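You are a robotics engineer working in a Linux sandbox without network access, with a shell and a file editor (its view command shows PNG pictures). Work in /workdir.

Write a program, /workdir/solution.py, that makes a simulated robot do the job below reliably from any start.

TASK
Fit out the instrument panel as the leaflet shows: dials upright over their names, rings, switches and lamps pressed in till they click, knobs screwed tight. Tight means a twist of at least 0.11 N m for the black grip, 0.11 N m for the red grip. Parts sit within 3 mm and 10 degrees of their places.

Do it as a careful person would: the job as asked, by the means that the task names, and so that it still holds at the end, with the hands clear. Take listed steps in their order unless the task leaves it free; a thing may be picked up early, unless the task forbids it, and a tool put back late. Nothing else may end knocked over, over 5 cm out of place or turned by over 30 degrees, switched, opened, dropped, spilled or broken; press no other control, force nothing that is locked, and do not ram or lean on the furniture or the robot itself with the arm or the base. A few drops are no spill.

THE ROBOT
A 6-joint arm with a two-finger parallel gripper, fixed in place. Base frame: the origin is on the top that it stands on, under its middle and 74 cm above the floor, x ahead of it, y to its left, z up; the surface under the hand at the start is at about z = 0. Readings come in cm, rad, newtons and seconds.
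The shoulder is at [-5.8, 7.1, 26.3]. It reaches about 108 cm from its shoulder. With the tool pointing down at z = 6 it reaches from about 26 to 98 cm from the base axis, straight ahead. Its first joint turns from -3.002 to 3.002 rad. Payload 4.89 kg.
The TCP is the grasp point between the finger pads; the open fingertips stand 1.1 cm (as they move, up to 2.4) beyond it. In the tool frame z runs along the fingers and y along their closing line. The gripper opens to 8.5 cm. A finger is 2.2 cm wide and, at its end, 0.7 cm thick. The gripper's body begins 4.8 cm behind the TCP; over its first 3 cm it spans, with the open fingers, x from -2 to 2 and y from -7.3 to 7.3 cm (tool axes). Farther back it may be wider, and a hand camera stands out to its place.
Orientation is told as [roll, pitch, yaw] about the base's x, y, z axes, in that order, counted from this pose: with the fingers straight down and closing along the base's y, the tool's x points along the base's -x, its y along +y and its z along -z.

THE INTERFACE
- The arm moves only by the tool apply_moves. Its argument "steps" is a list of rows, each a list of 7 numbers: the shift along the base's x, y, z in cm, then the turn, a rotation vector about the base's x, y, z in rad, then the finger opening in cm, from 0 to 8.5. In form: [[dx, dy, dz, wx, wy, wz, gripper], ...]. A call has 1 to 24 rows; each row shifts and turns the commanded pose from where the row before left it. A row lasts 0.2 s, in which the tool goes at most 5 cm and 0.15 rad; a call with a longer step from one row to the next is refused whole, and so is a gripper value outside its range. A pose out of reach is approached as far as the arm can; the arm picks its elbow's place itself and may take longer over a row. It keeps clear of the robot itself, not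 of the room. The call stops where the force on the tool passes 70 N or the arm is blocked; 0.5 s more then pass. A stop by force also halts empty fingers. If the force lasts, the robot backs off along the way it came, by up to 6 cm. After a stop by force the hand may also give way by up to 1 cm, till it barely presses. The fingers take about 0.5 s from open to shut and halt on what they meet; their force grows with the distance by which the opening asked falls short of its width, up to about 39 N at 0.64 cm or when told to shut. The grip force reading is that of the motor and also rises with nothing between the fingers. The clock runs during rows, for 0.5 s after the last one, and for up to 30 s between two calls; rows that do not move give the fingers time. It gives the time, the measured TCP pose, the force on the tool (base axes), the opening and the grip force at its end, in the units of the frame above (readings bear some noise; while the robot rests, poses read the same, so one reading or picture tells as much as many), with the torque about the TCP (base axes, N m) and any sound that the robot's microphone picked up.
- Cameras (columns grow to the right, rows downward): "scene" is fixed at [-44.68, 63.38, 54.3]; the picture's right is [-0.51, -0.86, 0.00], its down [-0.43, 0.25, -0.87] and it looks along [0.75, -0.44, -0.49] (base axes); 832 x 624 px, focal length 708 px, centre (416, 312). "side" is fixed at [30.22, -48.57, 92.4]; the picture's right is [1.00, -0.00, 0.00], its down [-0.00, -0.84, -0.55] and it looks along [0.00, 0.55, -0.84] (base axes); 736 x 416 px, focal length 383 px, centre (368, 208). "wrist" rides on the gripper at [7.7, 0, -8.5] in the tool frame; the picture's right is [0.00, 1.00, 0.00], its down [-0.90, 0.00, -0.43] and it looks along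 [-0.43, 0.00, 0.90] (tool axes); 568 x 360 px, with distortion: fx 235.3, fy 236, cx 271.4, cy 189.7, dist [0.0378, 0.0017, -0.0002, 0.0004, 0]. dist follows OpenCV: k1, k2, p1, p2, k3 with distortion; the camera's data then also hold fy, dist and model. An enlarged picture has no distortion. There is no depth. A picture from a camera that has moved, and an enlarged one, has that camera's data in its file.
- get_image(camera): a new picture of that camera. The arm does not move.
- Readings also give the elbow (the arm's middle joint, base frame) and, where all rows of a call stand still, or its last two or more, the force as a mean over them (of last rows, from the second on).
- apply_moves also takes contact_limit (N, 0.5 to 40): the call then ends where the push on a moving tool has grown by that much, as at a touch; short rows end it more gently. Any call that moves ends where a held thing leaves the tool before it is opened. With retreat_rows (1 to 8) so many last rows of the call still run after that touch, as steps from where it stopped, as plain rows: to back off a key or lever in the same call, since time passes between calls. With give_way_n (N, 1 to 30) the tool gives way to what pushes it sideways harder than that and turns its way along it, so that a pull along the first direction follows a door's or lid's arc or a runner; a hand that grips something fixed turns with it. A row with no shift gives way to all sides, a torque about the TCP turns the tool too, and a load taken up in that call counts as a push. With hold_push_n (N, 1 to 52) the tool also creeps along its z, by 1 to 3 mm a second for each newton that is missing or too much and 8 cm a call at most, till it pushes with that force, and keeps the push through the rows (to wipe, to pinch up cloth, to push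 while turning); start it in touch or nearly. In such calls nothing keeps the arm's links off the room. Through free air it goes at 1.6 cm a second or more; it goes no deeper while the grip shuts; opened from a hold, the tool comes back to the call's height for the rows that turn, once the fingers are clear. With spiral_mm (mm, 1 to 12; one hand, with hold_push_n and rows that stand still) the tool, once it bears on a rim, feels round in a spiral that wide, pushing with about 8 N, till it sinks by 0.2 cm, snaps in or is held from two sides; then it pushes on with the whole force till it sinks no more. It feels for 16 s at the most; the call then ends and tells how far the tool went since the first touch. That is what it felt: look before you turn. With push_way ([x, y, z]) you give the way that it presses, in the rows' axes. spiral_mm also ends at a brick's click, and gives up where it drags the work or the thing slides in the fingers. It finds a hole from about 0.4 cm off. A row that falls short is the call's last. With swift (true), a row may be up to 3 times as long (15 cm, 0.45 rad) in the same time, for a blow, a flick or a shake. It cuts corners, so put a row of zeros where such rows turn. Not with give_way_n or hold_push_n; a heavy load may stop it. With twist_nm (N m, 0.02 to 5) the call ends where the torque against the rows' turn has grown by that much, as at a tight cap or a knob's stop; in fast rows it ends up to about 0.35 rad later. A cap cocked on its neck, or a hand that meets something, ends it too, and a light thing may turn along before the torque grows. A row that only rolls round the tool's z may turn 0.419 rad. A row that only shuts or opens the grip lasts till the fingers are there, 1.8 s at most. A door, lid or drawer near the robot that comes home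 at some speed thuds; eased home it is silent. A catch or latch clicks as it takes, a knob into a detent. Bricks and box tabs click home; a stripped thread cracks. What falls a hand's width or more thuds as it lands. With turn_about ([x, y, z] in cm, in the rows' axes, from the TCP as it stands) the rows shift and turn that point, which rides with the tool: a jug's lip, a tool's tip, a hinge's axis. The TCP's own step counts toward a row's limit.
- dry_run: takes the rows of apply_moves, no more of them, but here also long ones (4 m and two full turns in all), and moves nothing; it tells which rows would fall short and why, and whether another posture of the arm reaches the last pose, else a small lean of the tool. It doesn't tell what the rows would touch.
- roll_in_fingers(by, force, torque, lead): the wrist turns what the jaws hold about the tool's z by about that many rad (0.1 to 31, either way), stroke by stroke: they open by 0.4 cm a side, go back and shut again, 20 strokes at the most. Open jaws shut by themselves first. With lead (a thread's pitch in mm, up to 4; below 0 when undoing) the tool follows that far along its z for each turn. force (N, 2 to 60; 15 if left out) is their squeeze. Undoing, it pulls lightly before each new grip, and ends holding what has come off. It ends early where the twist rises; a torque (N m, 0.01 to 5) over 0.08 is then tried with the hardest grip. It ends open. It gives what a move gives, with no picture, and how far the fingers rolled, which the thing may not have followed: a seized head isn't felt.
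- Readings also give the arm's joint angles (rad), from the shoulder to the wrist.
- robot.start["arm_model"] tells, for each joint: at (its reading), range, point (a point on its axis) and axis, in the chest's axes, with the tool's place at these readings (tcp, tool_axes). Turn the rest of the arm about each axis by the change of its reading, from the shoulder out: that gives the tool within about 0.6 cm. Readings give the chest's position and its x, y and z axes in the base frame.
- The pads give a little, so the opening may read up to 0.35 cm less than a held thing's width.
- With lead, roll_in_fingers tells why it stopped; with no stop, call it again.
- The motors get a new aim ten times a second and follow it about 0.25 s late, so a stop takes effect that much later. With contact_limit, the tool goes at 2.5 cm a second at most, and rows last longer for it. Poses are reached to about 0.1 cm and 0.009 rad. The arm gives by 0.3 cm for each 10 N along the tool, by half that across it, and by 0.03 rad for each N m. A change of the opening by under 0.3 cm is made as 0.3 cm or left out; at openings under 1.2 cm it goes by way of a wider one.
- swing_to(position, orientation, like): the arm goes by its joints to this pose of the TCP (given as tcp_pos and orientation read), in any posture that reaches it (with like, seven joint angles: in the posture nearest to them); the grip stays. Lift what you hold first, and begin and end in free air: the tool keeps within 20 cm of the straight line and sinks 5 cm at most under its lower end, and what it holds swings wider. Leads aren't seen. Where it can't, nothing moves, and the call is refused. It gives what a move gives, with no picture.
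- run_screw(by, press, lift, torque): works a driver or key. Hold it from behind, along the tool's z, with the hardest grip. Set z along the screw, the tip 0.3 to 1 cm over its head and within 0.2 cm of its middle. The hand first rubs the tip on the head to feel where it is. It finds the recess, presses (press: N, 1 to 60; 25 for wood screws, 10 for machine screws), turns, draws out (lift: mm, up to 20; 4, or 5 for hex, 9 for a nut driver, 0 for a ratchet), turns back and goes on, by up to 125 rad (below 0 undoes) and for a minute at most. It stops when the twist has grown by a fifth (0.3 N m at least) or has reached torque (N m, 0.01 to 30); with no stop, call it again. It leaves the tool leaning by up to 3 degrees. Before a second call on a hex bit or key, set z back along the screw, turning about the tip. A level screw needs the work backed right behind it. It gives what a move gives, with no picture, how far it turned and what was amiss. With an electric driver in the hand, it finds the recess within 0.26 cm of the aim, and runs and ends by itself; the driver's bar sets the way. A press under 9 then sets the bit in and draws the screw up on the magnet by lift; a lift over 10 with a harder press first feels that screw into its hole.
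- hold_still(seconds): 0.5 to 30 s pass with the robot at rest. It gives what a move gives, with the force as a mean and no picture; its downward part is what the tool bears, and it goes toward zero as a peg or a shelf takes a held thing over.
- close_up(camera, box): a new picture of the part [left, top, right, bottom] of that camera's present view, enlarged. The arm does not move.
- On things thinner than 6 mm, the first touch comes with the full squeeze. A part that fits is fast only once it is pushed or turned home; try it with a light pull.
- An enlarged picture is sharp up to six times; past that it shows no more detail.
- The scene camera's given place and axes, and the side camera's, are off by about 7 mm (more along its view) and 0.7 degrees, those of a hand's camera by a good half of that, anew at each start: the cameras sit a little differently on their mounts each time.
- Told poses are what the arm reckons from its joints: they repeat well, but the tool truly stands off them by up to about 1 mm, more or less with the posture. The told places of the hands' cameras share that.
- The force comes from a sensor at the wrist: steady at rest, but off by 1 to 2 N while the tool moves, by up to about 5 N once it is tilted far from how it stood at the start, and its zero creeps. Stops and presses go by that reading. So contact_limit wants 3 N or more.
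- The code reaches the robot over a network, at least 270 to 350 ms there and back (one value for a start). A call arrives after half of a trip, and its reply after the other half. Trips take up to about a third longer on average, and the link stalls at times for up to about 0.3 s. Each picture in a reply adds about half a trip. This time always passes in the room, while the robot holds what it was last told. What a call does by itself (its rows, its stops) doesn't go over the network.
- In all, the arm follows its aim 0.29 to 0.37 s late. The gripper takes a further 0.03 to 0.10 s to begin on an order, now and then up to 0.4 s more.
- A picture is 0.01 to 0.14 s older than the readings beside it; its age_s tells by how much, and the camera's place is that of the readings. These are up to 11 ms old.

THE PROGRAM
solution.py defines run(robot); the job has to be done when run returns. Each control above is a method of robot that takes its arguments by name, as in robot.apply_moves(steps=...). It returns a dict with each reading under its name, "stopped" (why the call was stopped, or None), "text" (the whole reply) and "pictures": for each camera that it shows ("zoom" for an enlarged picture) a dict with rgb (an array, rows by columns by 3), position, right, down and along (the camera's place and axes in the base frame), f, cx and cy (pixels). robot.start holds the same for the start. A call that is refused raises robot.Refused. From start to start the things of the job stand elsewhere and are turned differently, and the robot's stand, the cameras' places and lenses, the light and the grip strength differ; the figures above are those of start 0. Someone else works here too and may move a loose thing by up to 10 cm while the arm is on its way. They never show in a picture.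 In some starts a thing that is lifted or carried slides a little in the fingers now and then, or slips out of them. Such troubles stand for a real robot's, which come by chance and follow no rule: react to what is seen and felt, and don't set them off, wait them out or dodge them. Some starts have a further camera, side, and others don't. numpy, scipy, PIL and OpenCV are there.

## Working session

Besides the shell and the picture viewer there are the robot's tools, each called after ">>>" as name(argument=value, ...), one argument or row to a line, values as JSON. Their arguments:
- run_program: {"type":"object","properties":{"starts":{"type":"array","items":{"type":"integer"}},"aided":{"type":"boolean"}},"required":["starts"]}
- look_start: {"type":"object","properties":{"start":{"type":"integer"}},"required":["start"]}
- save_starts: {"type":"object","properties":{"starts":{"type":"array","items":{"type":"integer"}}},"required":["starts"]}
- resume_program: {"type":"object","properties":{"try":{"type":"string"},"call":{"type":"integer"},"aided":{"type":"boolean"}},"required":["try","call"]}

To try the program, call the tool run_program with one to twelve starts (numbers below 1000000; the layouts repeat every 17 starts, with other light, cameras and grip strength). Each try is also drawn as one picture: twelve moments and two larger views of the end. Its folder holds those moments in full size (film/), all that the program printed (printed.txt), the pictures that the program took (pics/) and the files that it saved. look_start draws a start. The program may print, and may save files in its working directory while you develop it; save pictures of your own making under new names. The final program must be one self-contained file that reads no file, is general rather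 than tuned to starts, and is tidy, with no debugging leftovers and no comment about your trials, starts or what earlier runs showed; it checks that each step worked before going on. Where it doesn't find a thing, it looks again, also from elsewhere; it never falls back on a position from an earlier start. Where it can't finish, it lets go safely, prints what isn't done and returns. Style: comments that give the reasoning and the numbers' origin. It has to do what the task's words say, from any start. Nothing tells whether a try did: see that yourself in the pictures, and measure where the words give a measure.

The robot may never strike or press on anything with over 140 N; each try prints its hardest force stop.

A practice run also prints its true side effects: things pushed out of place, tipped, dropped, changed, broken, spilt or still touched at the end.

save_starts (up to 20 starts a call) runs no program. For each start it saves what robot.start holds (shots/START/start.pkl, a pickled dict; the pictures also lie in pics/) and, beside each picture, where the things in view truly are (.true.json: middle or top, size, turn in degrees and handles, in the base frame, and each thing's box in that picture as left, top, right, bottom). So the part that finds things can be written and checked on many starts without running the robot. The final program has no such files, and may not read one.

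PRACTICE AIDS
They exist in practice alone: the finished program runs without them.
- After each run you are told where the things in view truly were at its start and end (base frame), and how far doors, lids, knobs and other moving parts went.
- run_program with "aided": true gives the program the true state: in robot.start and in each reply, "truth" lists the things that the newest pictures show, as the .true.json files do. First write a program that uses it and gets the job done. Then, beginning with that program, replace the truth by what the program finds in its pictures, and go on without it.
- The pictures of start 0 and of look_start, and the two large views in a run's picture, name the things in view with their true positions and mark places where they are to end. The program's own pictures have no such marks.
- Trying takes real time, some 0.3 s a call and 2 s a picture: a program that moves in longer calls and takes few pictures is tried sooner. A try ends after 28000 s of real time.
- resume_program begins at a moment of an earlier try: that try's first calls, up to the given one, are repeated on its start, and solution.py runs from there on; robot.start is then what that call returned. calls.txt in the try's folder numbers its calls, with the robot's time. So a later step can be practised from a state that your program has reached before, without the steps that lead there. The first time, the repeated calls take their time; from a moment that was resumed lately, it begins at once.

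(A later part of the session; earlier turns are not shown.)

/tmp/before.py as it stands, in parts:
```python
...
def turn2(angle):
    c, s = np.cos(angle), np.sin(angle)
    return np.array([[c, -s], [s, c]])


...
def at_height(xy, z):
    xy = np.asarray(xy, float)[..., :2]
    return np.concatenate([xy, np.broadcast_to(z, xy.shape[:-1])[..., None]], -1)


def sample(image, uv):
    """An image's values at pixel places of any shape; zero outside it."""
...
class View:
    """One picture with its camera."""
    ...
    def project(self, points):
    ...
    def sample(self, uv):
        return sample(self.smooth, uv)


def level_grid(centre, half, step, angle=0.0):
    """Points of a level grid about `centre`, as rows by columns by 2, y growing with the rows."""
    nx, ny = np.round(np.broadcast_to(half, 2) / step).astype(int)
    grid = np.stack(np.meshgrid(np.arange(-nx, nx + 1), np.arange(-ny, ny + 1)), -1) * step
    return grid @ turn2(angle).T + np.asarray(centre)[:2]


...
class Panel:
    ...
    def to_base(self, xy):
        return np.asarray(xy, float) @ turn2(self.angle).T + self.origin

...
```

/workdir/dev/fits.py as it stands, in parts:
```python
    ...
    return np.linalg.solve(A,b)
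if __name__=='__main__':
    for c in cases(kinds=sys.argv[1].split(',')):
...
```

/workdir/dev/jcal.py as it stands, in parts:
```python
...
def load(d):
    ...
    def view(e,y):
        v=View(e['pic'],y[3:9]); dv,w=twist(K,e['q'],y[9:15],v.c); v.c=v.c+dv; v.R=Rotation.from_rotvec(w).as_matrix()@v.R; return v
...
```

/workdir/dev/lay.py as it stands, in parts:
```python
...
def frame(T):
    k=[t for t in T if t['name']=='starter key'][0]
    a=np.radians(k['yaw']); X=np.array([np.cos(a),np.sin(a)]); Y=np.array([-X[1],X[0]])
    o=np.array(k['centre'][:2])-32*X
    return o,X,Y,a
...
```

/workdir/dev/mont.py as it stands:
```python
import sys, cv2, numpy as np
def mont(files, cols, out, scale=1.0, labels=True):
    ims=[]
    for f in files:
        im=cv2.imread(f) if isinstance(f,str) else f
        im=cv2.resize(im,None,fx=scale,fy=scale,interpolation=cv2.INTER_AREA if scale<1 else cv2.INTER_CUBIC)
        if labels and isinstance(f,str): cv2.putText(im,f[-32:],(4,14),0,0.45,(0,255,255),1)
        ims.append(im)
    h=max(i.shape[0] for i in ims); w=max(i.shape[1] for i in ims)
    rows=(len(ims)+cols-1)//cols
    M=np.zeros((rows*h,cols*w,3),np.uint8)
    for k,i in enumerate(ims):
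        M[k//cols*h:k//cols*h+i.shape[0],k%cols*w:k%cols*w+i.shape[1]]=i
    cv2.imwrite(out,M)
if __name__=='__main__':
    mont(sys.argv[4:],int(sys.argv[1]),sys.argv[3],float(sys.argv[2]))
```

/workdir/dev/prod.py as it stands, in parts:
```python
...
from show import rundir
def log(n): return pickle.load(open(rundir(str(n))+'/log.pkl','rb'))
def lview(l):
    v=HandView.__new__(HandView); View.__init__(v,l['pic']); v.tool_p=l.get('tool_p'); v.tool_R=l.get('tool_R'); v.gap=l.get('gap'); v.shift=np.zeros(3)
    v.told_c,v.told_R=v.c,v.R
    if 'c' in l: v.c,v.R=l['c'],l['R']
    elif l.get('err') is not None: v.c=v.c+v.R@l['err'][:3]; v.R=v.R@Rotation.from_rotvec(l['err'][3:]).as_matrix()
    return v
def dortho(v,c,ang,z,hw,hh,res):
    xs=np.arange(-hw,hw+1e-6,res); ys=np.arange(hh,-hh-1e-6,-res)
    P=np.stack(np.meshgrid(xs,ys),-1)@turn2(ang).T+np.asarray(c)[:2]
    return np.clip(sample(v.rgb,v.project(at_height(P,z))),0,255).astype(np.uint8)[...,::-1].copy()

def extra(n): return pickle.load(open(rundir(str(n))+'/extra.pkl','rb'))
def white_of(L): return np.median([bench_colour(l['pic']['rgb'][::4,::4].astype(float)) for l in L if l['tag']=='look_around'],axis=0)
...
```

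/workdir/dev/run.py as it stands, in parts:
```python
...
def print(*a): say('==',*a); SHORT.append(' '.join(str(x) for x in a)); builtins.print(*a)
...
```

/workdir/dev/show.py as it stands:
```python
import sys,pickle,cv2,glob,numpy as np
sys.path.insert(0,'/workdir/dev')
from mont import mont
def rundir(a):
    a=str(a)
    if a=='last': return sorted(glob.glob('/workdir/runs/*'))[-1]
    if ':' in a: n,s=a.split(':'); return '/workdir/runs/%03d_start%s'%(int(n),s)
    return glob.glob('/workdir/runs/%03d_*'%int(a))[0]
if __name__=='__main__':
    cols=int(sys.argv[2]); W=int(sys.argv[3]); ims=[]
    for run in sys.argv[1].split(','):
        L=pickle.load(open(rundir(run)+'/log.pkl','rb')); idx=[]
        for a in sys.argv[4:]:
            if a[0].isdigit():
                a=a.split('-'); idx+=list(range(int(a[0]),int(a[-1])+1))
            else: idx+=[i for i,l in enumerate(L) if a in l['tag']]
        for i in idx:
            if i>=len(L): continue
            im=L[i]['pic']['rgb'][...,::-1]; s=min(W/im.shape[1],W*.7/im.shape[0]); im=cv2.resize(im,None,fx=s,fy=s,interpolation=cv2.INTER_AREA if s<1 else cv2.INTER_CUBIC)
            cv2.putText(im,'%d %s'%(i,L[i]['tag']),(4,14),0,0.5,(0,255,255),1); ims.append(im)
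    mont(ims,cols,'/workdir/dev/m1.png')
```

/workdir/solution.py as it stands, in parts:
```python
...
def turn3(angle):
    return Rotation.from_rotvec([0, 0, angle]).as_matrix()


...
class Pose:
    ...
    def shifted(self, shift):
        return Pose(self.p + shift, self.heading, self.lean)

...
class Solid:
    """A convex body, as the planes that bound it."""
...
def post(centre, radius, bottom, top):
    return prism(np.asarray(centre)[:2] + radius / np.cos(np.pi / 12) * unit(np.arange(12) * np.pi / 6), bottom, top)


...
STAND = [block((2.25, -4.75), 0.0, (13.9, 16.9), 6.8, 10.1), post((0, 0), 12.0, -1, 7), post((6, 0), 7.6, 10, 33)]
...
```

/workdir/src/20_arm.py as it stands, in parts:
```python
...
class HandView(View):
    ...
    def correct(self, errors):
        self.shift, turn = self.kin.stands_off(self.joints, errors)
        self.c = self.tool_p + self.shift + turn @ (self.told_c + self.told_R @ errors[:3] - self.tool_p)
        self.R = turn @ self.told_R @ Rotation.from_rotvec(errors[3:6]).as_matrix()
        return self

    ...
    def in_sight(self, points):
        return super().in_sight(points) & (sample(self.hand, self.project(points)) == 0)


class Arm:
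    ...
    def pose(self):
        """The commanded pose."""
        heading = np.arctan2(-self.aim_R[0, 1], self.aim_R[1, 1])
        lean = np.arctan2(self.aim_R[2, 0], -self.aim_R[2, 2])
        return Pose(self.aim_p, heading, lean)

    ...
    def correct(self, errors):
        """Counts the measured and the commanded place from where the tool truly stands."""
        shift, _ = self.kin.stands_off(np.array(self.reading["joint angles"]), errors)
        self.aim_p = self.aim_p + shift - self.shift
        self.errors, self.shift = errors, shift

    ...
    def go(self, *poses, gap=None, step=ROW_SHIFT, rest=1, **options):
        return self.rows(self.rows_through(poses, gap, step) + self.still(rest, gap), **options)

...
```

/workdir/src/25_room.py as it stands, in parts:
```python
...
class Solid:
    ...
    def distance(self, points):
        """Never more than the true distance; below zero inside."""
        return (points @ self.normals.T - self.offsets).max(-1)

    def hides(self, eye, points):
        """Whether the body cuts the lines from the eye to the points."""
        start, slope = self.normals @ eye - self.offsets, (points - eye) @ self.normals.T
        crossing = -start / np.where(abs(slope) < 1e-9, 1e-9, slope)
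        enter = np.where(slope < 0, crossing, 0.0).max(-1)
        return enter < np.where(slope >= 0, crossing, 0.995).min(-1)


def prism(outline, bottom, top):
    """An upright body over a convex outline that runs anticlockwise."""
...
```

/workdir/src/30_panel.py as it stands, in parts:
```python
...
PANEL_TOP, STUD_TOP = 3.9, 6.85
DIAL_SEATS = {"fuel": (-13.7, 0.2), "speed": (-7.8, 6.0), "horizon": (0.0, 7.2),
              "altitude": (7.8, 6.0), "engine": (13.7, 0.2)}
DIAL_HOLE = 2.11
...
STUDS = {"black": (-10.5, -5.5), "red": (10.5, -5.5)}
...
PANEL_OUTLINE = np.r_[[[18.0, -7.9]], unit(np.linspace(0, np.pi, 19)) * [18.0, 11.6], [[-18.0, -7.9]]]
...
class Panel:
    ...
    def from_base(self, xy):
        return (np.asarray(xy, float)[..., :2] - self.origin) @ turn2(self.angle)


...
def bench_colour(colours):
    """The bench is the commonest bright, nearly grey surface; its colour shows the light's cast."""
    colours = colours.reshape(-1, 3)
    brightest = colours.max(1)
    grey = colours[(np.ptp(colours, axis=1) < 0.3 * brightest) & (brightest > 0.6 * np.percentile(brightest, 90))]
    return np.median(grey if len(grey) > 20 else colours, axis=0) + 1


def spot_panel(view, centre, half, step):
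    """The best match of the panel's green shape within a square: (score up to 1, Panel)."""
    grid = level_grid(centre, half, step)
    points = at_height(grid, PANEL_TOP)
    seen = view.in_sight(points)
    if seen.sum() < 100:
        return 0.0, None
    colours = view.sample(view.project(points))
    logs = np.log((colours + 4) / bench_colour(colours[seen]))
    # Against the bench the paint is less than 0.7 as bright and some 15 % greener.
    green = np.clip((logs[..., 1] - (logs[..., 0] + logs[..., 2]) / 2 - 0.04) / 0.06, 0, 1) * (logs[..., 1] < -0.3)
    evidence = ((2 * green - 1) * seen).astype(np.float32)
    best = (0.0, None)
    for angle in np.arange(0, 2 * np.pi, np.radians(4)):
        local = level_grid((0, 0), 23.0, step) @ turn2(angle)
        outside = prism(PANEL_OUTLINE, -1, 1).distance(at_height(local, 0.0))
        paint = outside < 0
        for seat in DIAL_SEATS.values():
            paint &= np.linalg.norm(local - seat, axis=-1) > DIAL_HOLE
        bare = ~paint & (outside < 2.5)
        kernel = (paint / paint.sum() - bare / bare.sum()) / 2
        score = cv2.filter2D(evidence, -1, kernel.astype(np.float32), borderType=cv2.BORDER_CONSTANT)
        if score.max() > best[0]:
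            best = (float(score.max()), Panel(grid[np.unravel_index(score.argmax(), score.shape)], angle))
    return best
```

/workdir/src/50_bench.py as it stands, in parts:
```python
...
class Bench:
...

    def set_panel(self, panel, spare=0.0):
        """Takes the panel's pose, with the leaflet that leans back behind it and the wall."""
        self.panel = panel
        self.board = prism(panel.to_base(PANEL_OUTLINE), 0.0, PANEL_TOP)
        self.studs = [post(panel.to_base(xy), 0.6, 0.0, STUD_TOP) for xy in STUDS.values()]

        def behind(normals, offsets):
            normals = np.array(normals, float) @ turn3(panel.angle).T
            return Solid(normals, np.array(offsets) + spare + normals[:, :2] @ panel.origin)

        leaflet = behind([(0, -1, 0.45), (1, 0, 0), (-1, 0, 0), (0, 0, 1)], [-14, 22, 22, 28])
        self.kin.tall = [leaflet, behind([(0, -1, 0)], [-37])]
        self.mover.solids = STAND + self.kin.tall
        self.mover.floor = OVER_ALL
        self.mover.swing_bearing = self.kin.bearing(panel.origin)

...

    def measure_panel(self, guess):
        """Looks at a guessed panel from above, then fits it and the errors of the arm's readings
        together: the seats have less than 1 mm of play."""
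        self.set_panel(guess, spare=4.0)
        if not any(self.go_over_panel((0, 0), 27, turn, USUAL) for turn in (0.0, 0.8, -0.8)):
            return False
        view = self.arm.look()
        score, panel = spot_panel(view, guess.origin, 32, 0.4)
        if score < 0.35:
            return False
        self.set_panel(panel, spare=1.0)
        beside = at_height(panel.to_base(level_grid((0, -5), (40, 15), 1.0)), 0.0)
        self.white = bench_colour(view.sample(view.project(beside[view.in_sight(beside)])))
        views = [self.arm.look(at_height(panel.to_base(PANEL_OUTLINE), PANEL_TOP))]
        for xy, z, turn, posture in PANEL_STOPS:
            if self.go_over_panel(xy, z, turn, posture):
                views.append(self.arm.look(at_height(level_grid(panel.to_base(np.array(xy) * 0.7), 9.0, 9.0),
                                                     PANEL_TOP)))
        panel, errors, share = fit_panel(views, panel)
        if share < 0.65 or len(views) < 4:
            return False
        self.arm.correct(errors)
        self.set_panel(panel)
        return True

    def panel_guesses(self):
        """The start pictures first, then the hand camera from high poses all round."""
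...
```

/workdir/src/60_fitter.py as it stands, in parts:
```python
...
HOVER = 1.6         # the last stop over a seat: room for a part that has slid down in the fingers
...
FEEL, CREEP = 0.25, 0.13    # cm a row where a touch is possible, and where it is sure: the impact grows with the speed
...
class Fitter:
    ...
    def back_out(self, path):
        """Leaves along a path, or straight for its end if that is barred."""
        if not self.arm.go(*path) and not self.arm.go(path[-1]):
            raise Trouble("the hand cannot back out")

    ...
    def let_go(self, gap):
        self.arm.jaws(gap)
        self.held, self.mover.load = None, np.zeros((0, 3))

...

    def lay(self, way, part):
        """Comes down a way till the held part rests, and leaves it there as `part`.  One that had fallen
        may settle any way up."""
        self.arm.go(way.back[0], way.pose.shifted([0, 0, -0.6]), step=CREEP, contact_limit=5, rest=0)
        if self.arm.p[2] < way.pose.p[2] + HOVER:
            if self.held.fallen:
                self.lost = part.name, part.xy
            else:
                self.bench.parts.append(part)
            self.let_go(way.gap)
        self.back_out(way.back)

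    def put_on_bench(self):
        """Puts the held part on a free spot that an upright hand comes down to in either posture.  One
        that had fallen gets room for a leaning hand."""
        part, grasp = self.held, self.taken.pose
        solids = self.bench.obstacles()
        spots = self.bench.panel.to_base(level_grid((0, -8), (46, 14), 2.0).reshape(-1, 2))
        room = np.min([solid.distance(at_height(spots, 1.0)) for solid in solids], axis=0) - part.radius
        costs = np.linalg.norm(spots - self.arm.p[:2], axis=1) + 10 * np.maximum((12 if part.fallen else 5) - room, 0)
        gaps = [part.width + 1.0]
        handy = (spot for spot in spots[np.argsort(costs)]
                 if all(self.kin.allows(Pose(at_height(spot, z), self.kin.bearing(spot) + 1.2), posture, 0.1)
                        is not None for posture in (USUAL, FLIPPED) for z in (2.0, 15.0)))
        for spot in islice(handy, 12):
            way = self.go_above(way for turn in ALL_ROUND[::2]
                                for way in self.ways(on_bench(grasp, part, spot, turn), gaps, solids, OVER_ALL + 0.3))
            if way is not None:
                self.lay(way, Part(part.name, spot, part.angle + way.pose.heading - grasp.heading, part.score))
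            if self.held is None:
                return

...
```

```bash
cd /workdir/dev; cat > leaf2.py <<'E'
from prod import *
from scipy.optimize import minimize
def sheet(P,x,u,s):
    cx,fy,a,lean=x
    loc=np.stack([u,s*np.sin(lean)],-1)@turn2(a).T+[cx,fy]
    return at_height(P.to_base(loc),s*np.cos(lean))
U,S=np.meshgrid(np.arange(-25,25.01,.1),np.arange(32,-2,-.1))
ims=[]
for r,x0 in [('46:10206',(7,18.5,0)),('46:10211',(-4,19,0)),('46:10210',(0,11.5,0)),('46:10215',(7,17.5,0))]:
    L=log(r); o,a=extra(r)['panel']; P=Panel(o,a)
    vs=[lview(l) for l in L if l['tag']=='look' or l is L[0]]
    u,s=np.meshgrid(np.arange(-18,18.01,.25),np.arange(22,2,-.25))
    p=sheet(P,(*x0,.42),u,s)
    vs=[v for v in vs if v.tool_R is not None and v.in_sight(p).mean()>0.35]
    print(r,len(vs))
    def cost(y,bl):
        p=sheet(P,(x0[0],*y),u,s); A=[];M=[]
        for v in vs:
            g=np.log(v.sample(v.project(p)).mean(-1)+10); m=v.in_sight(p).astype(np.float32); m=cv2.erode(m,np.ones((5,5)))
            f=lambda k:cv2.GaussianBlur(g*m,(0,0),k)/(cv2.GaussianBlur(m,(0,0),k)+1e-6)
            A.append((f(bl)-f(12))*m);M.append(m)
        A=np.array(A);M=np.array(M); n=d=0
        for i in range(len(A)):
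            for j in range(i):
                m=M[i]*M[j]; n+=(A[i]*A[j]).sum(); d+=np.sqrt((A[i]**2*m).sum()*(A[j]**2*m).sum())
        return -n/d
    y=np.array([x0[1],x0[2],.42])
    for bl in (3,1):
        res=minimize(cost,y,args=(bl,),method='Nelder-Mead',options=dict(initial_simplex=y+np.r_[[[0,0,0]],np.diag([1,.05,.05])],xatol=.003,fatol=1e-4)); y=res.x
    print(y,res.fun)
    p=sheet(P,(x0[0],*y),U,S); st=np.array([np.where(v.in_sight(p)[...,None],v.sample(v.project(p)),np.nan) for v in vs])
    im=np.nan_to_num(np.nanmedian(st,0)).astype(np.uint8)[...,::-1].copy()
    for k in range(-25,26,5): cv2.line(im,((k+25)*10,330),((k+25)*10,340),(0,0,255),1)
    for k in range(0,32,2): cv2.line(im,(0,(32-k)*10),(10,(32-k)*10),(0,0,255),1)
    ims.append(cv2.resize(im,None,fx=1.5,fy=1.5))
mont(ims,2,'m1.png')
E
python3 leaf2.py 2>&1 | grep -v Warn
```

```text
46:10206 1
Traceback (most recent call last):
  File "/workdir/dev/leaf2.py", line 29, in <module>
    res=minimize(cost,y,args=(bl,),method='Nelder-Mead',options=dict(initial_simplex=y+np.r_[[[0,0,0]],np.diag([1,.05,.05])],xatol=.003,fatol=1e-4)); y=res.x
  File "/workdir/dev/leaf2.py", line 26, in cost
    return -n/d
           ~~^~
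ZeroDivisionError: division by zero
```

View /workdir/dev/m1.png

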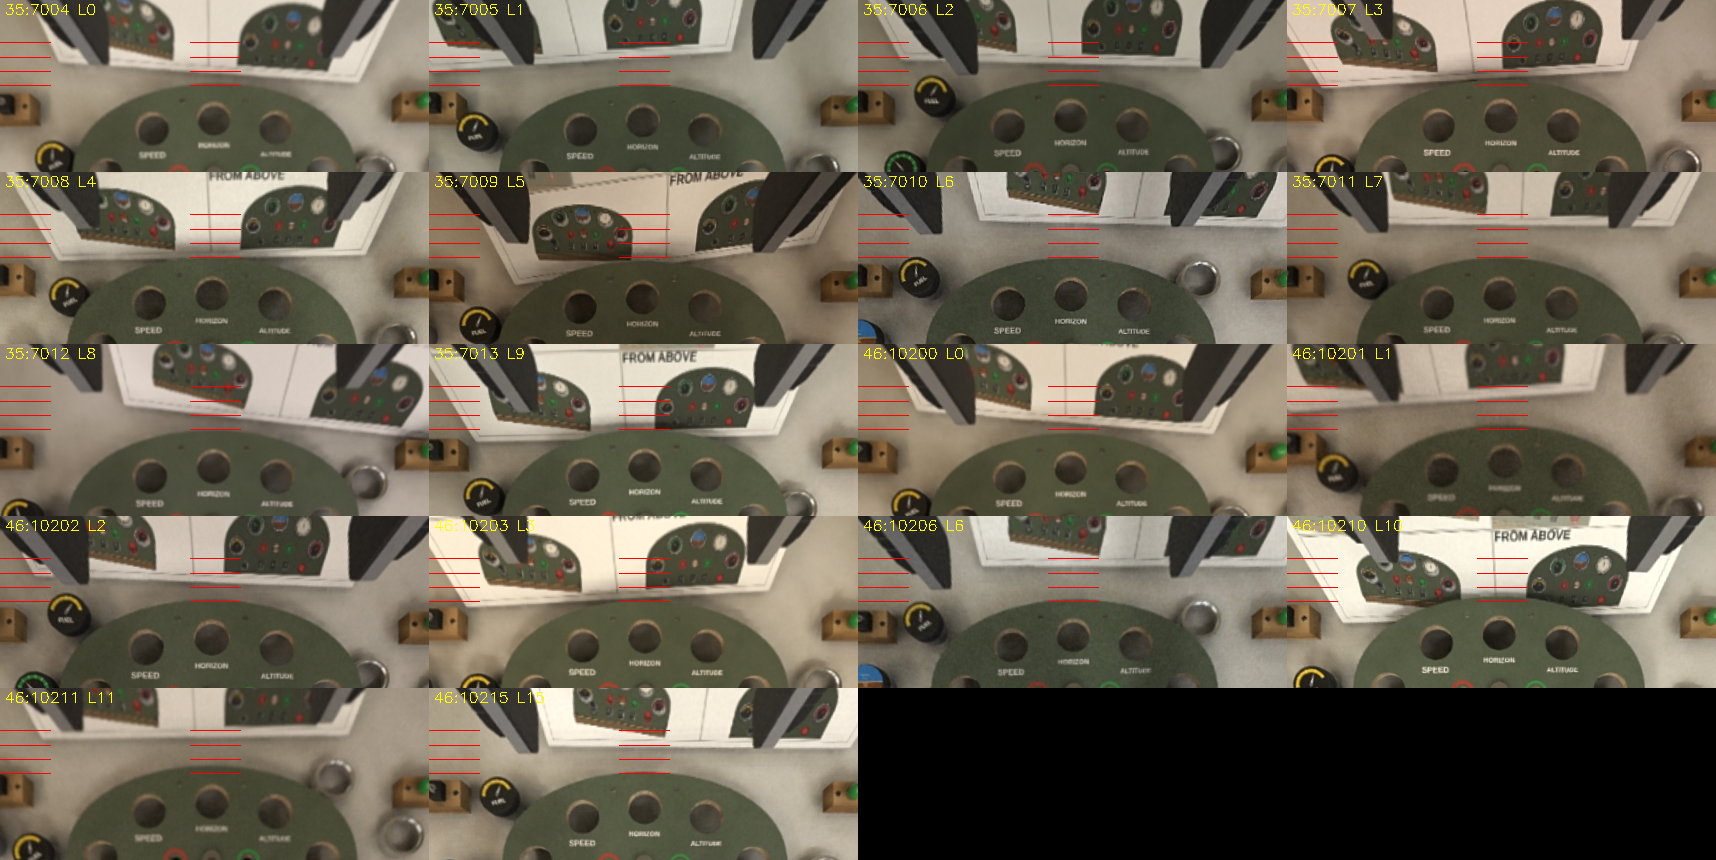

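```bash
cd /workdir/dev; python3 - <<'E'
s=open('leaf2.py').read()
s=s.replace("""    vs=[v for v in vs if v.tool_R is not None and v.in_sight(p).mean()>0.35]""","""    vs=[v for v in vs if v.tool_R is not None and v.in_sight(p).mean()>0.15]
    import json
    for f in glob.glob(rundir(r)+'/pics/000_s*.json'):
        j=json.load(open(f)); j['rgb']=cv2.imread(f[:-4]+'png')[...,::-1].copy(); vs.append(View(j))""")
open('leaf2.py','w').write(s)
E
cat ../runs/046_start10206/pics/000_scene.json; python3 leaf2.py 2>&1 | grep -v Warn
```

```text
{"position": [-17.48, -121.4, 63.53], "right": [0.9431, -0.3324, 0.0], "down": [-0.1318, -0.3739, -0.9181], "along": [0.3052, 0.8659, -0.3964], "f": 857.2, "cx": 416.0, "cy": 312.0, "age_s": 0.017}46:10206 4
[ 1.60832321e+01 -3.91577082e-03  5.79660586e-01] -0.4247552156448364
46:10211 4
[ 1.85801172e+01 -1.80813807e-04  5.10451126e-01] -0.7521286606788635
46:10210 5
[ 9.0938131  -0.0119383   0.75060935] -0.46257108449935913
46:10215 3
[ 1.60607675e+01 -5.74465099e-04  5.28333925e-01] -0.809424638748169
```

View /workdir/dev/m1.png

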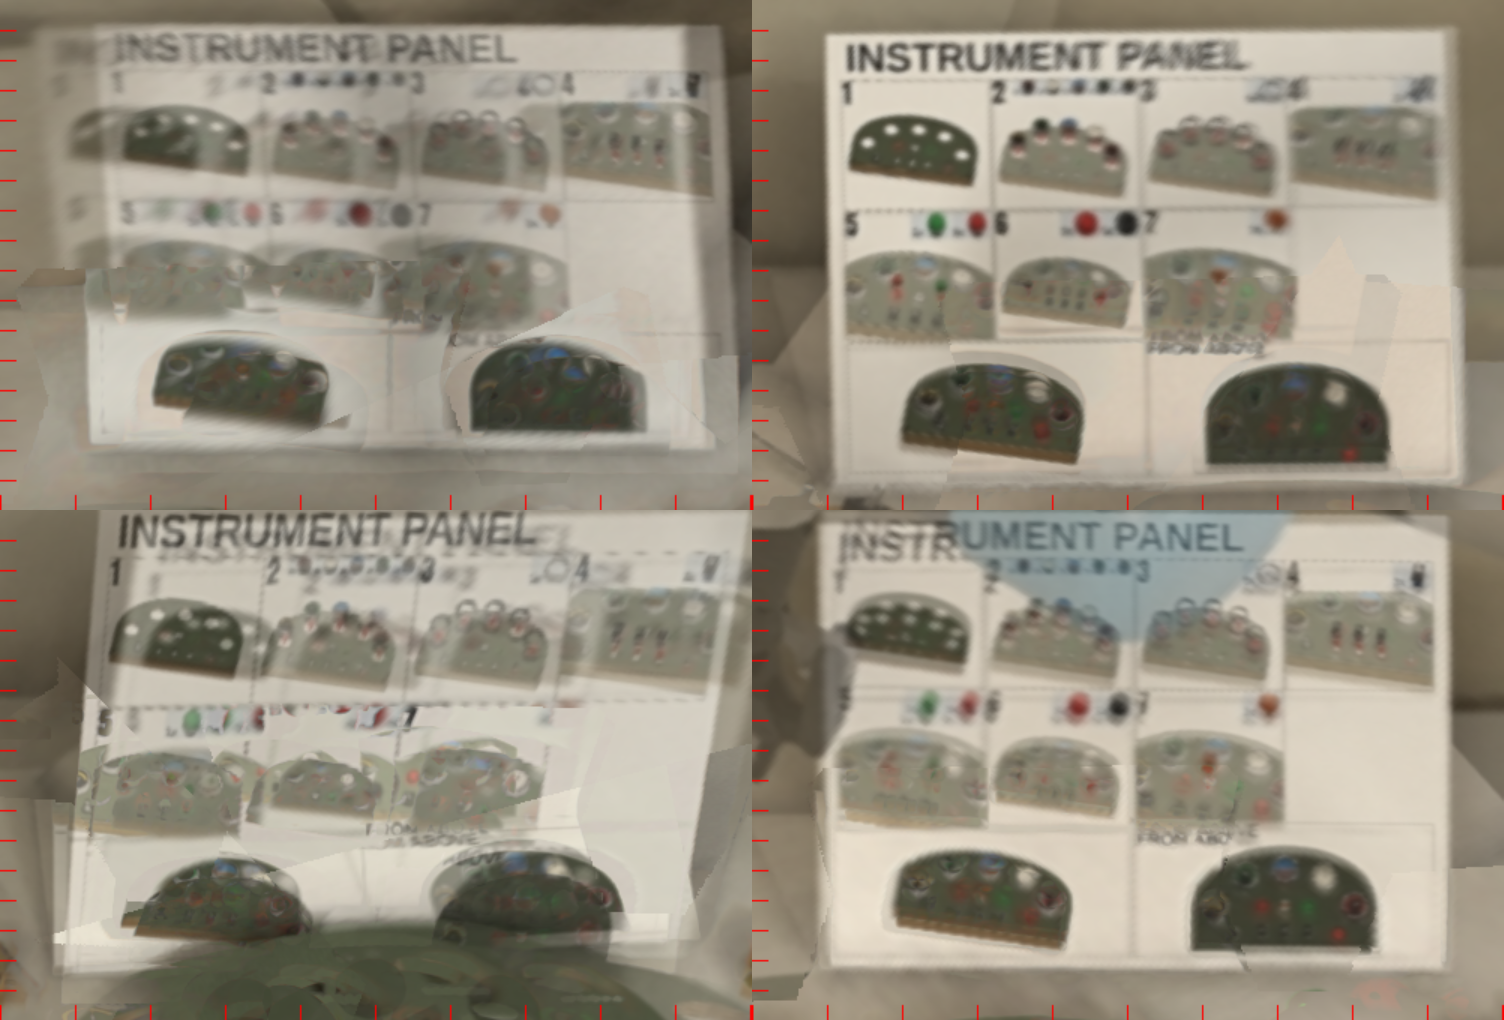

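```bash
cd /workdir && python3 - <<'E'
s=open('src/30_panel.py').read()
old=s[s.index('def spot_panel('):]
new='''def paint_evidence(view, points, seen):
    """1 where the panel's green paint shows, -1 where it doesn't, and 0 where nothing is seen.  Against
    bench or paper the paint is less than 0.7 as bright and some 15 % greener."""
    colours = view.sample(view.project(points))
    logs = np.log((colours + 4) / bench_colour(colours[seen]))
    green = np.clip((logs[..., 1] - (logs[..., 0] + logs[..., 2]) / 2 - 0.04) / 0.06, 0, 1) * (logs[..., 1] < -0.3)
    return ((2 * green - 1) * seen).astype(np.float32)


def paint_pattern(local):
    """Weights for the evidence at points in the panel's frame; a perfect match adds up to 1."""
    outside = prism(PANEL_OUTLINE, -1, 1).distance(at_height(local, 0.0))
    paint = outside < 0
    for seat in DIAL_SEATS.values():
        paint &= np.linalg.norm(local - seat, axis=-1) > DIAL_HOLE
    bare = ~paint & (outside < 2.5)
    return ((paint / paint.sum() - bare / bare.sum()) / 2).astype(np.float32)


def spot_panel(view, centre, half, step):
    """The best match of the panel's green shape within a square: (score up to 1, Panel)."""
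    grid = level_grid(centre, half, step)
    points = at_height(grid, PANEL_TOP)
    seen = view.in_sight(points)
    best = (0.0, None)
    if seen.sum() < 100:
        return best
    evidence = paint_evidence(view, points, seen)
    for angle in np.arange(0, 2 * np.pi, np.radians(4)):
        pattern = paint_pattern(level_grid((0, 0), 23.0, step) @ turn2(angle))
        score = cv2.filter2D(evidence, -1, pattern, borderType=cv2.BORDER_CONSTANT)
        if score.max() > best[0]:
            best = (float(score.max()), Panel(grid[np.unravel_index(score.argmax(), score.shape)], angle))
    return best


def spot_leaflet(view, panel, board):
    """The middle of the leaflet's lower edge, as (score up to 1, frame).  The sheet leans back by 0.52 rad,
    and its bottom row has two drawings of the panel, 0.34 times its size; the left one is turned a little."""
    window = level_grid((0, 4.5), (18.0, 4.5), 0.25)
    pattern = sum(paint_pattern((window - at) @ turn2(turn) / 0.34)
                  for at, turn in (((-10.1, 4.3), -0.12), ((10.1, 3.9), 0.0))) / 2
    across, up = np.moveaxis(level_grid((0, 4.5), (30.0, 4.5), 0.25), -1, 0)
    best = (0.0, None)
    for back in np.arange(9.0, 23.0, 0.35):
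        for turn in np.linspace(-0.2, 0.2, 11):
            foot = Panel(panel.to_base((0, back)), panel.angle + turn)
            points = at_height(foot.to_base(np.dstack([across, up * np.sin(0.52)])), up * np.cos(0.52))
            seen = view.in_sight(points) & ~board.hides(view.c, points)
            if seen.sum() > 100:
                score = cv2.matchTemplate(paint_evidence(view, points, seen), pattern, cv2.TM_CCORR)[0]
                if score.max() > best[0]:
                    best = (float(score.max()), Panel(foot.to_base((0.25 * score.argmax() - 12, 0)), foot.angle))
    return best
'''
open('src/30_panel.py','w').write(s.replace(old,new))
E
cd dev; cat > leaf3.py <<'E'
from prod import *
import time,os
from multiprocessing import Pool
def hv(l):
    v=lview(l)
    return v
def one(d):
    try:
        L=pickle.load(open(d+'/log.pkl','rb')); o,a=pickle.load(open(d+'/extra.pkl','rb'))['panel']
        if L[0]['tag']!='measure_panel' or L[0].get('tool_R') is None: return None
    except Exception as e: return None
    P=Panel(o,a); v=lview(L[0]); board=prism(P.to_base(PANEL_OUTLINE),0,PANEL_TOP)
    t=time.process_time(); sc,f=spot_leaflet(v,P,board); t=time.process_time()-t
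    st=int(d.split('start')[-1].split('_')[0])
    im=dortho(v,P.to_base((0,14)),a,0.0,30,12,0.14)
    e=P.from_base(f.to_base([(-21,0),(21,0)])); q=[(int((x+30)/.14),int((26-y)/.14)) for x,y in e]; cv2.line(im,q[0],q[1],(0,0,255),1)
    cv2.putText(im,'%d L%d %.2f'%(st,st%17,sc),(4,14),0,0.5,(0,255,255),1)
    return st%17,st,sc,*P.from_base(f.origin),f.angle-a,t,im
if __name__=='__main__':
    ds=[os.path.dirname(f) for f in sorted(glob.glob('/workdir/runs/*/log.pkl'))]
    R=[r for r in Pool(4).map(one,ds) if r]
    ims=[]
    for k in range(17):
        rs=[r for r in R if r[0]==k]
        if not rs: continue
        A=np.array([r[2:7] for r in rs]); print(k,len(rs),'score %.2f-%.2f'%(A[:,0].min(),A[:,0].max()),'x %.1f..%.1f y %.1f..%.1f a %.2f..%.2f t %.1f'%(A[:,1].min(),A[:,1].max(),A[:,2].min(),A[:,2].max(),A[:,3].min(),A[:,3].max(),A[:,4].max()))
        ims.append(min(rs,key=lambda r:r[2])[-1])
    mont(ims,4,'m1.png')
E
nproc; OMP_NUM_THREADS=1 timeout 550 python3 leaf3.py
```

```text
2
0 11 score 0.35-0.42 x -1.7..-0.7 y 15.4..16.8 a -0.12..-0.08 t 2.4
1 15 score 0.33-0.39 x -9.5..-7.9 y 16.7..18.1 a 0.04..0.12 t 2.5
2 8 score 0.34-0.43 x -3.7..-2.0 y 17.1..17.5 a -0.08..-0.04 t 2.4
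3 14 score 0.34-0.44 x -4.2..-3.0 y 14.3..15.5 a 0.04..0.08 t 2.5
4 8 score 0.31-0.39 x -1.0..-0.0 y 13.6..14.6 a -0.04..0.00 t 2.4
5 7 score 0.27-0.37 x 2.5..3.2 y 13.5..14.6 a 0.08..0.12 t 2.3
6 10 score 0.28-0.33 x 7.7..8.2 y 18.8..19.9 a -0.08..-0.04 t 2.4
7 11 score 0.33-0.42 x 2.2..3.2 y 18.7..19.8 a -0.04..0.00 t 2.4
8 11 score 0.34-0.45 x 8.2..9.9 y 14.7..16.0 a -0.16..-0.12 t 2.4
9 10 score 0.33-0.39 x -3.0..-2.5 y 12.1..13.5 a 0.00..0.00 t 3.1
10 11 score 0.30-0.37 x -0.7..0.0 y 11.1..11.8 a 0.00..0.04 t 2.5
11 7 score 0.37-0.41 x -3.0..-2.0 y 18.4..19.5 a 0.00..0.00 t 2.5
12 7 score 0.33-0.39 x 0.5..1.2 y 14.7..15.7 a 0.08..0.12 t 3.1
13 10 score 0.24-0.36 x -0.5..-0.2 y 11.4..12.1 a 0.00..0.00 t 3.1
14 7 score 0.36-0.43 x -0.5..0.5 y 12.1..12.9 a 0.20..0.20 t 2.4
15 11 score 0.29-0.35 x 6.7..8.0 y 17.5..19.5 a -0.08..0.04 t 2.5
16 8 score 0.38-0.41 x -2.0..-1.0 y 16.7..18.2 a -0.04..-0.04 t 3.1
```

View /workdir/dev/m1.png

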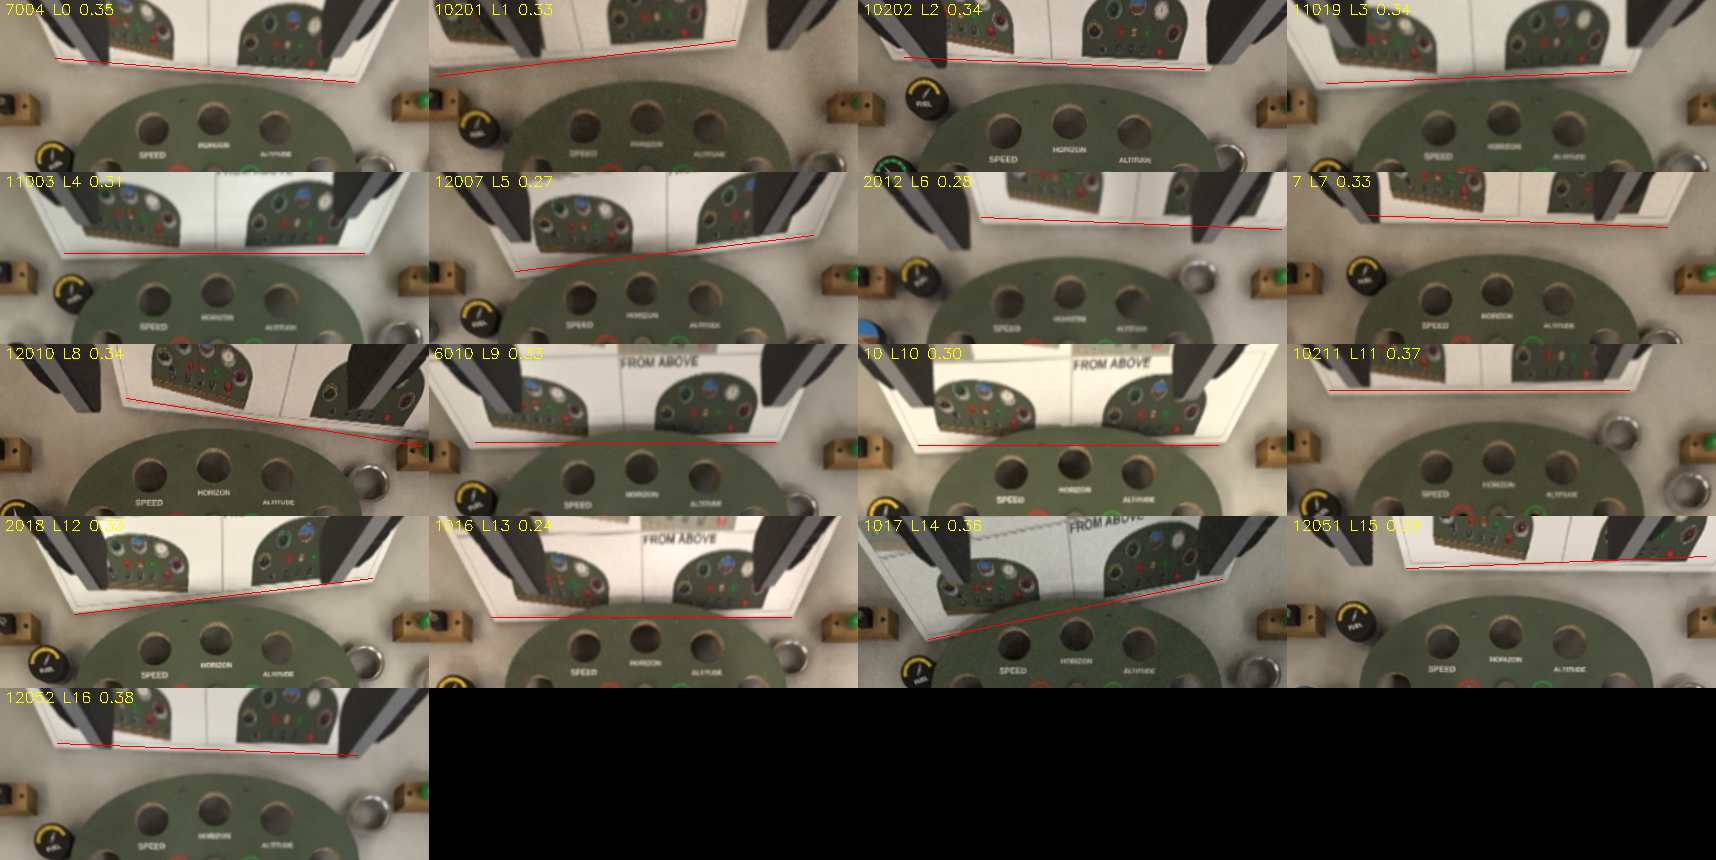

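```bash
cd /workdir && python3 - <<'E'
s=open('src/30_panel.py').read()
s=s.replace("""    window = level_grid((0, 4.5), (18.0, 4.5), 0.25)
    pattern = sum(paint_pattern((window - at) @ turn2(turn) / 0.34)
                  for at, turn in (((-10.1, 4.3), -0.12), ((10.1, 3.9), 0.0))) / 2
    across, up = np.moveaxis(level_grid((0, 4.5), (30.0, 4.5), 0.25), -1, 0)
    best = (0.0, None)
    for back in np.arange(9.0, 23.0, 0.35):
        for turn in np.linspace(-0.2, 0.2, 11):
""","""    window = level_grid((0, 5), (18.0, 4.5), 0.25)
    pattern = sum(paint_pattern((window - at) @ turn2(turn) / 0.34)
                  for at, turn in (((-10.1, 4.8), -0.12), ((10.1, 4.4), 0.0))) / 2
    across, up = np.moveaxis(level_grid((0, 5), (30.0, 4.5), 0.25), -1, 0)
    best = (0.0, None)
    for back in np.arange(8.0, 23.0, 0.35):
        for turn in np.linspace(-0.3, 0.3, 21):
""")
open('src/30_panel.py','w').write(s)
s=open('src/50_bench.py').read()
old=s[s.index('    def set_panel('):s.index('        self.mover.solids = STAND + self.kin.tall')]
new='''    def set_panel(self, panel, spare=0.0, leaflet=None):
        """Takes the panel's pose, with the wall and the leaflet that leans back behind it.  Till that has
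        been seen, it is given a wide berth."""
        self.panel = panel
        self.board = prism(panel.to_base(PANEL_OUTLINE), 0.0, PANEL_TOP)
        self.studs = [post(panel.to_base(xy), 0.6, 0.0, STUD_TOP) for xy in STUDS.values()]

        def behind(frame, normals, offsets):
            normals = np.array(normals, float) @ turn3(frame.angle).T
            return Solid(normals, np.array(offsets) + spare + normals[:, :2] @ frame.origin)

        foot, slope = (leaflet, 0.55) if leaflet else (Panel(panel.to_base((0, 14)), panel.angle), 0.45)
        self.kin.tall = [behind(foot, [(0, -1, slope), (1, 0, 0), (-1, 0, 0), (0, 0, 1)], [0, 22, 22, 28]),
                         behind(panel, [(0, -1, 0)], [-37])]
'''
s=s.replace(old,new)
s=s.replace("""        self.arm.correct(errors)
        self.set_panel(panel)
        return True
""","""        self.arm.correct(errors)
        score, leaflet = spot_leaflet(view.correct(errors), panel, self.board)
        self.set_panel(panel, leaflet=leaflet if score > 0.15 else None)
        return True
""")
open('src/50_bench.py','w').write(s)
s=open('src/60_fitter.py').read()
old=s[s.index('    def lay('):s.index('    def put_on_bench(')]
new='''    def lay(self, way, part):
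        """Comes down a way till the held part rests, and leaves it there as `part`.  One that had fallen
        may settle any way up, and so may one that touches early, having tipped in the fingers."""
        self.arm.go(way.back[0], way.pose.shifted([0, 0, -0.6]), step=CREEP, contact_limit=5, rest=0)
        early = self.arm.p[2] - way.pose.p[2]
        if early < HOVER + part.radius:
            if self.held.fallen or early > HOVER:
                self.lost = part.name, part.xy
            else:
                self.bench.parts.append(part)
            self.let_go(way.gap)
        self.back_out(way.back)

'''
s=s.replace(old,new)
open('src/60_fitter.py','w').write(s)
E
ls -d runs/06*; diff <(cat bak/src_058/*.py) runs/061*/solution.py | head -60; cat dev/mkresume.py; sed -n '/^class Kin/,/^class HandView/p' src/20_arm.py; cat build.sh
```

```text
runs/060_start13010
runs/060_start13012
runs/061_start13010
1,2125c1
< """Fits out the instrument panel in the leaflet's order: dials, rings, switches, lamps, knobs, key.
< 
< The seats have less play than the cameras' stated errors, so the panel is first measured from several
< sides with the hand camera, which is calibrated in the same fit.  Each part is looked at again just
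< before it is gripped, lowered into its seat by touch, and checked: dials and the key by a picture,
< push fits by their click, knobs by their twist.  A part that is lost on the way is searched for.
< """
< import re
< from collections import namedtuple
< from contextlib import suppress
< from functools import cached_property
< from itertools import islice
< 
< import cv2
< import numpy as np
< from scipy.ndimage import gaussian_filter1d
< from scipy.optimize import least_squares
< from scipy.spatial.transform import Rotation
< 
< # Lengths are in cm, angles in rad and forces in N throughout.
< 
< 
< class Trouble(Exception):
<     """A step did not work as it should."""
< 
< 
< def wrap(angle):
<     return (angle + np.pi) % (2 * np.pi) - np.pi
< 
< 
< def unit(angle):
<     """Level unit vector(s) in the plane."""
<     return np.stack([np.cos(angle), np.sin(angle)], -1)
< 
< 
< def turn2(angle):
<     c, s = np.cos(angle), np.sin(angle)
<     return np.array([[c, -s], [s, c]])
< 
< 
< def turn3(angle):
<     return Rotation.from_rotvec([0, 0, angle]).as_matrix()
< 
< 
< def at_height(xy, z):
<     xy = np.asarray(xy, float)[..., :2]
<     return np.concatenate([xy, np.broadcast_to(z, xy.shape[:-1])[..., None]], -1)
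< 
< 
< def sample(image, uv):
<     """An image's values at pixel places of any shape; zero outside it."""
<     flat = np.asarray(uv, np.float32).reshape(-1, 2)
<     count, width = len(flat), 1024   # remap takes no side longer than 32767
<     grid = np.zeros((-(-max(count, 1) // width) * width, 2), np.float32)
<     grid[:count] = flat
<     values = cv2.remap(image, grid.reshape(-1, width, 2), None, cv2.INTER_LINEAR)
<     return values.reshape((-1,) + image.shape[2:])[:count].reshape(uv.shape[:-1] + image.shape[2:])
< 
< 
"""Practice build that takes up a logged try right after a ring was let go: mkresume.py RUNDIR PIC STEP"""
import sys,pickle,glob,numpy as np
d,pic,step=sys.argv[1],int(sys.argv[2]),int(sys.argv[3])
L=pickle.load(open(d+'/log.pkl','rb')); X=pickle.load(open(d+'/extra.pkl','rb'))
src=''.join(open(f).read() for f in sorted(glob.glob('/workdir/src/*.py')))+open('/workdir/dev/devlog.py').read()
src+='''
def run(robot):
    say(sorted(robot.start), sorted(robot.start.get("pictures",{})))
    if "wrist" not in robot.start.get("pictures",{}):
        robot.start["pictures"]=robot.get_image(camera="wrist")["pictures"]
    f=Fitter(robot); b=f.bench
    f.arm.correct(np.array(%r)); b.white=np.array(%r); b.set_panel(Panel(%r,%r)); b.plan_survey()
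    b.left=list(STEPS[%d:10])
    b.fitted=[Part(n,b.panel.to_base(xy),b.panel.angle,1.0,HANDLING[n.split()[-1]].rise) for n,xy in STEPS[:%d]]
    name,xy=b.left[0]; seat=b.panel.to_base(xy)
    f.astray=Part(name,seat,b.panel.angle,0.4,4.0)
    try:
        try: f.check_dial(seat); f.press(f.astray); b.left.pop(0)
        except Trouble: pass
        f.work()
    except Trouble as t: print("Stopped",t)
    finally: f.withdraw(); print("left",b.wanted)
'''%(L[pic]['errors'].tolist(),np.array(X['white']).tolist(),X['panel'][0].tolist(),float(X['panel'][1]),step,step)
src+=open('/workdir/dev/run.py').read()
open('/workdir/solution.py','w').write(src)
class Kinematics:
    """Closed-form joint angles, with the lengths taken from the robot's own arm model."""

    def __init__(self, start):
        model = start["arm_model"]
        chest = np.array(start["chest position"])
        point, axis = np.array(model["point"]) + chest, np.array(model["axis"])
        side = axis[1]

        def length(a, b):
            d = point[b] - point[a]
            return np.linalg.norm(d - side * (d @ side))

        self.shoulder = point[0]
        self.upper, self.fore = length(1, 3), length(3, 4)
        self.offset = (point[5] - point[0]) @ side
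        self.wrist, self.hand = abs(axis[5:7] @ (np.array(model["tcp"]) + chest - point[5]))
        self.low, self.high = np.array(model["range"]).T
        self.tall = []      # solids high enough for the forearm and the wrist to meet

    def radius(self, p):
        return float(np.linalg.norm(p[:2] - self.shoulder[:2]))

    def bearing(self, p):
        return float(np.arctan2(p[1] - self.shoulder[1], p[0] - self.shoulder[0]))

    def joints(self, pose, posture):
        """The seven joint readings for a pose, or None if the links cannot span it."""
        along = pose.R[:, 2]
        centre = pose.p - self.hand * along
        if self.radius(centre) <= self.offset:
            return None
        q1 = self.bearing(centre) - np.arcsin(self.offset / self.radius(centre))
        out, side = at_height(unit(q1), 0.0), at_height(unit(q1 + np.pi / 2), 0.0)
        link = posture * np.cross(along, side)
        link /= np.linalg.norm(link) + 1e-9
        end = centre - self.wrist * link - self.shoulder
        x, z = end @ out, end[2]
        cos3 = (x * x + z * z - self.upper ** 2 - self.fore ** 2) / (2 * self.upper * self.fore)
        if abs(cos3) > 1:
            return None
        q3 = np.arccos(cos3)
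        q2 = np.arctan2(x, z) - np.arctan2(self.fore * np.sin(q3), self.upper + self.fore * cos3)
        middle = (self.low[4] + self.high[4]) / 2
        q4 = middle + wrap(q2 + q3 - np.arctan2(-link[2], link @ out) - middle)
        q5 = np.arctan2(along @ np.cross(side, link), along @ side)
        q6 = np.arctan2(-pose.R[:, 0] @ np.cross(along, link), -pose.R[:, 0] @ link)
        return np.array([q1, q2, 0.0, q3, q4, q5, q6])

    def place(self, q):
        """TCP and tool axes for joint readings."""
        out, side = at_height(unit(q[0]), 0.0), at_height(unit(q[0] + np.pi / 2), 0.0)
        up = np.array([0.0, 0.0, 1.0])
        pitch = q[1] + q[3] - q[4]
        link = out * np.cos(pitch) - up * np.sin(pitch)
        along = side * np.cos(q[5]) + np.cross(side, link) * np.sin(q[5])
        x = -link * np.cos(q[6]) - np.cross(along, link) * np.sin(q[6])
        p = (self.shoulder + self.upper * (out * np.sin(q[1]) + up * np.cos(q[1]))
             + self.fore * (out * np.sin(q[1] + q[3]) + up * np.cos(q[1] + q[3]))
             + self.offset * side + self.wrist * link + self.hand * along)
        return p, np.stack([x, np.cross(along, x), along], 1)

    def stands_off(self, q, errors):
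        """The level shift and the turn that take the tool from its told pose to its true one."""
        (p, R), (true_p, true_R) = self.place(q), self.place(q + np.insert(errors[6:], [0, 1, 4], 0.0))
        return at_height(true_p - p, 0.0), true_R @ R.T

    def allows(self, pose, posture, spare=0.0):
        """Joint readings if the pose is within the joints' ranges, with the arm off itself and the room.

        By dry runs, the forearm meets the shoulder once the elbow is bent beyond 2.79 rad, and
        the wrist does once its centre is within 19 to 20 cm of the first axis.  An elbow of at
        least 0.25 rad leaves some stretch for small corrections."""
        q = self.joints(pose, posture)
        if q is None or not 0.25 + spare <= q[3] <= 2.77 - spare / 4:
            return None
        if self.radius(pose.p - self.hand * pose.R[:, 2]) < 20.0 + 4 * spare:
            return None
        margin = np.array([0.05, 0.05, 0.0, 0.0, 0.04, 0.05, 0.13]) + spare * np.array([1, 1, 0, 0, 0.3, 1, 1])
        if ((q < self.low + margin) | (q > self.high - margin)).any():
            return None
        out, side, up = turn3(q[0]).T
        elbow = self.shoulder + self.upper * (out * np.sin(q[1]) + up * np.cos(q[1]))
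        # Leaning back, the upper arm (radius 6.5) may meet the mast (radius 3.5) on the stand.
        upper = np.linspace(self.shoulder, elbow, 5)[:, None] + np.array([0.0, 7.0, 14.0])[:, None] * side
        if np.linalg.norm(upper[..., :2] - MAST, axis=-1).min() < 10.5:
            return None
        # The forearm's end and the wrist (radius 5.5) are level with the top of the leaflet when the hand
        # is low, and with a hand that leans far they come down to the parts.
        fore = out * np.sin(q[1] + q[3]) + up * np.cos(q[1] + q[3])
        across = np.array([-3.0, 2.0, 8.0, self.offset])[:, None] * side
        wrist = elbow + self.fore * fore + np.r_[across, [-7 * fore, -14 * fore]]
        room = min([wrist[:, 2].min() - PARTS_TOP] + [solid.distance(wrist).min() for solid in self.tall])
        return q if room > 6.5 + 8 * spare else None


class HandView(View):
#!/bin/sh
cd /workdir; cat src/*.py dev/devlog.py dev/run.py > solution.py; python3 -c "import solution"
```

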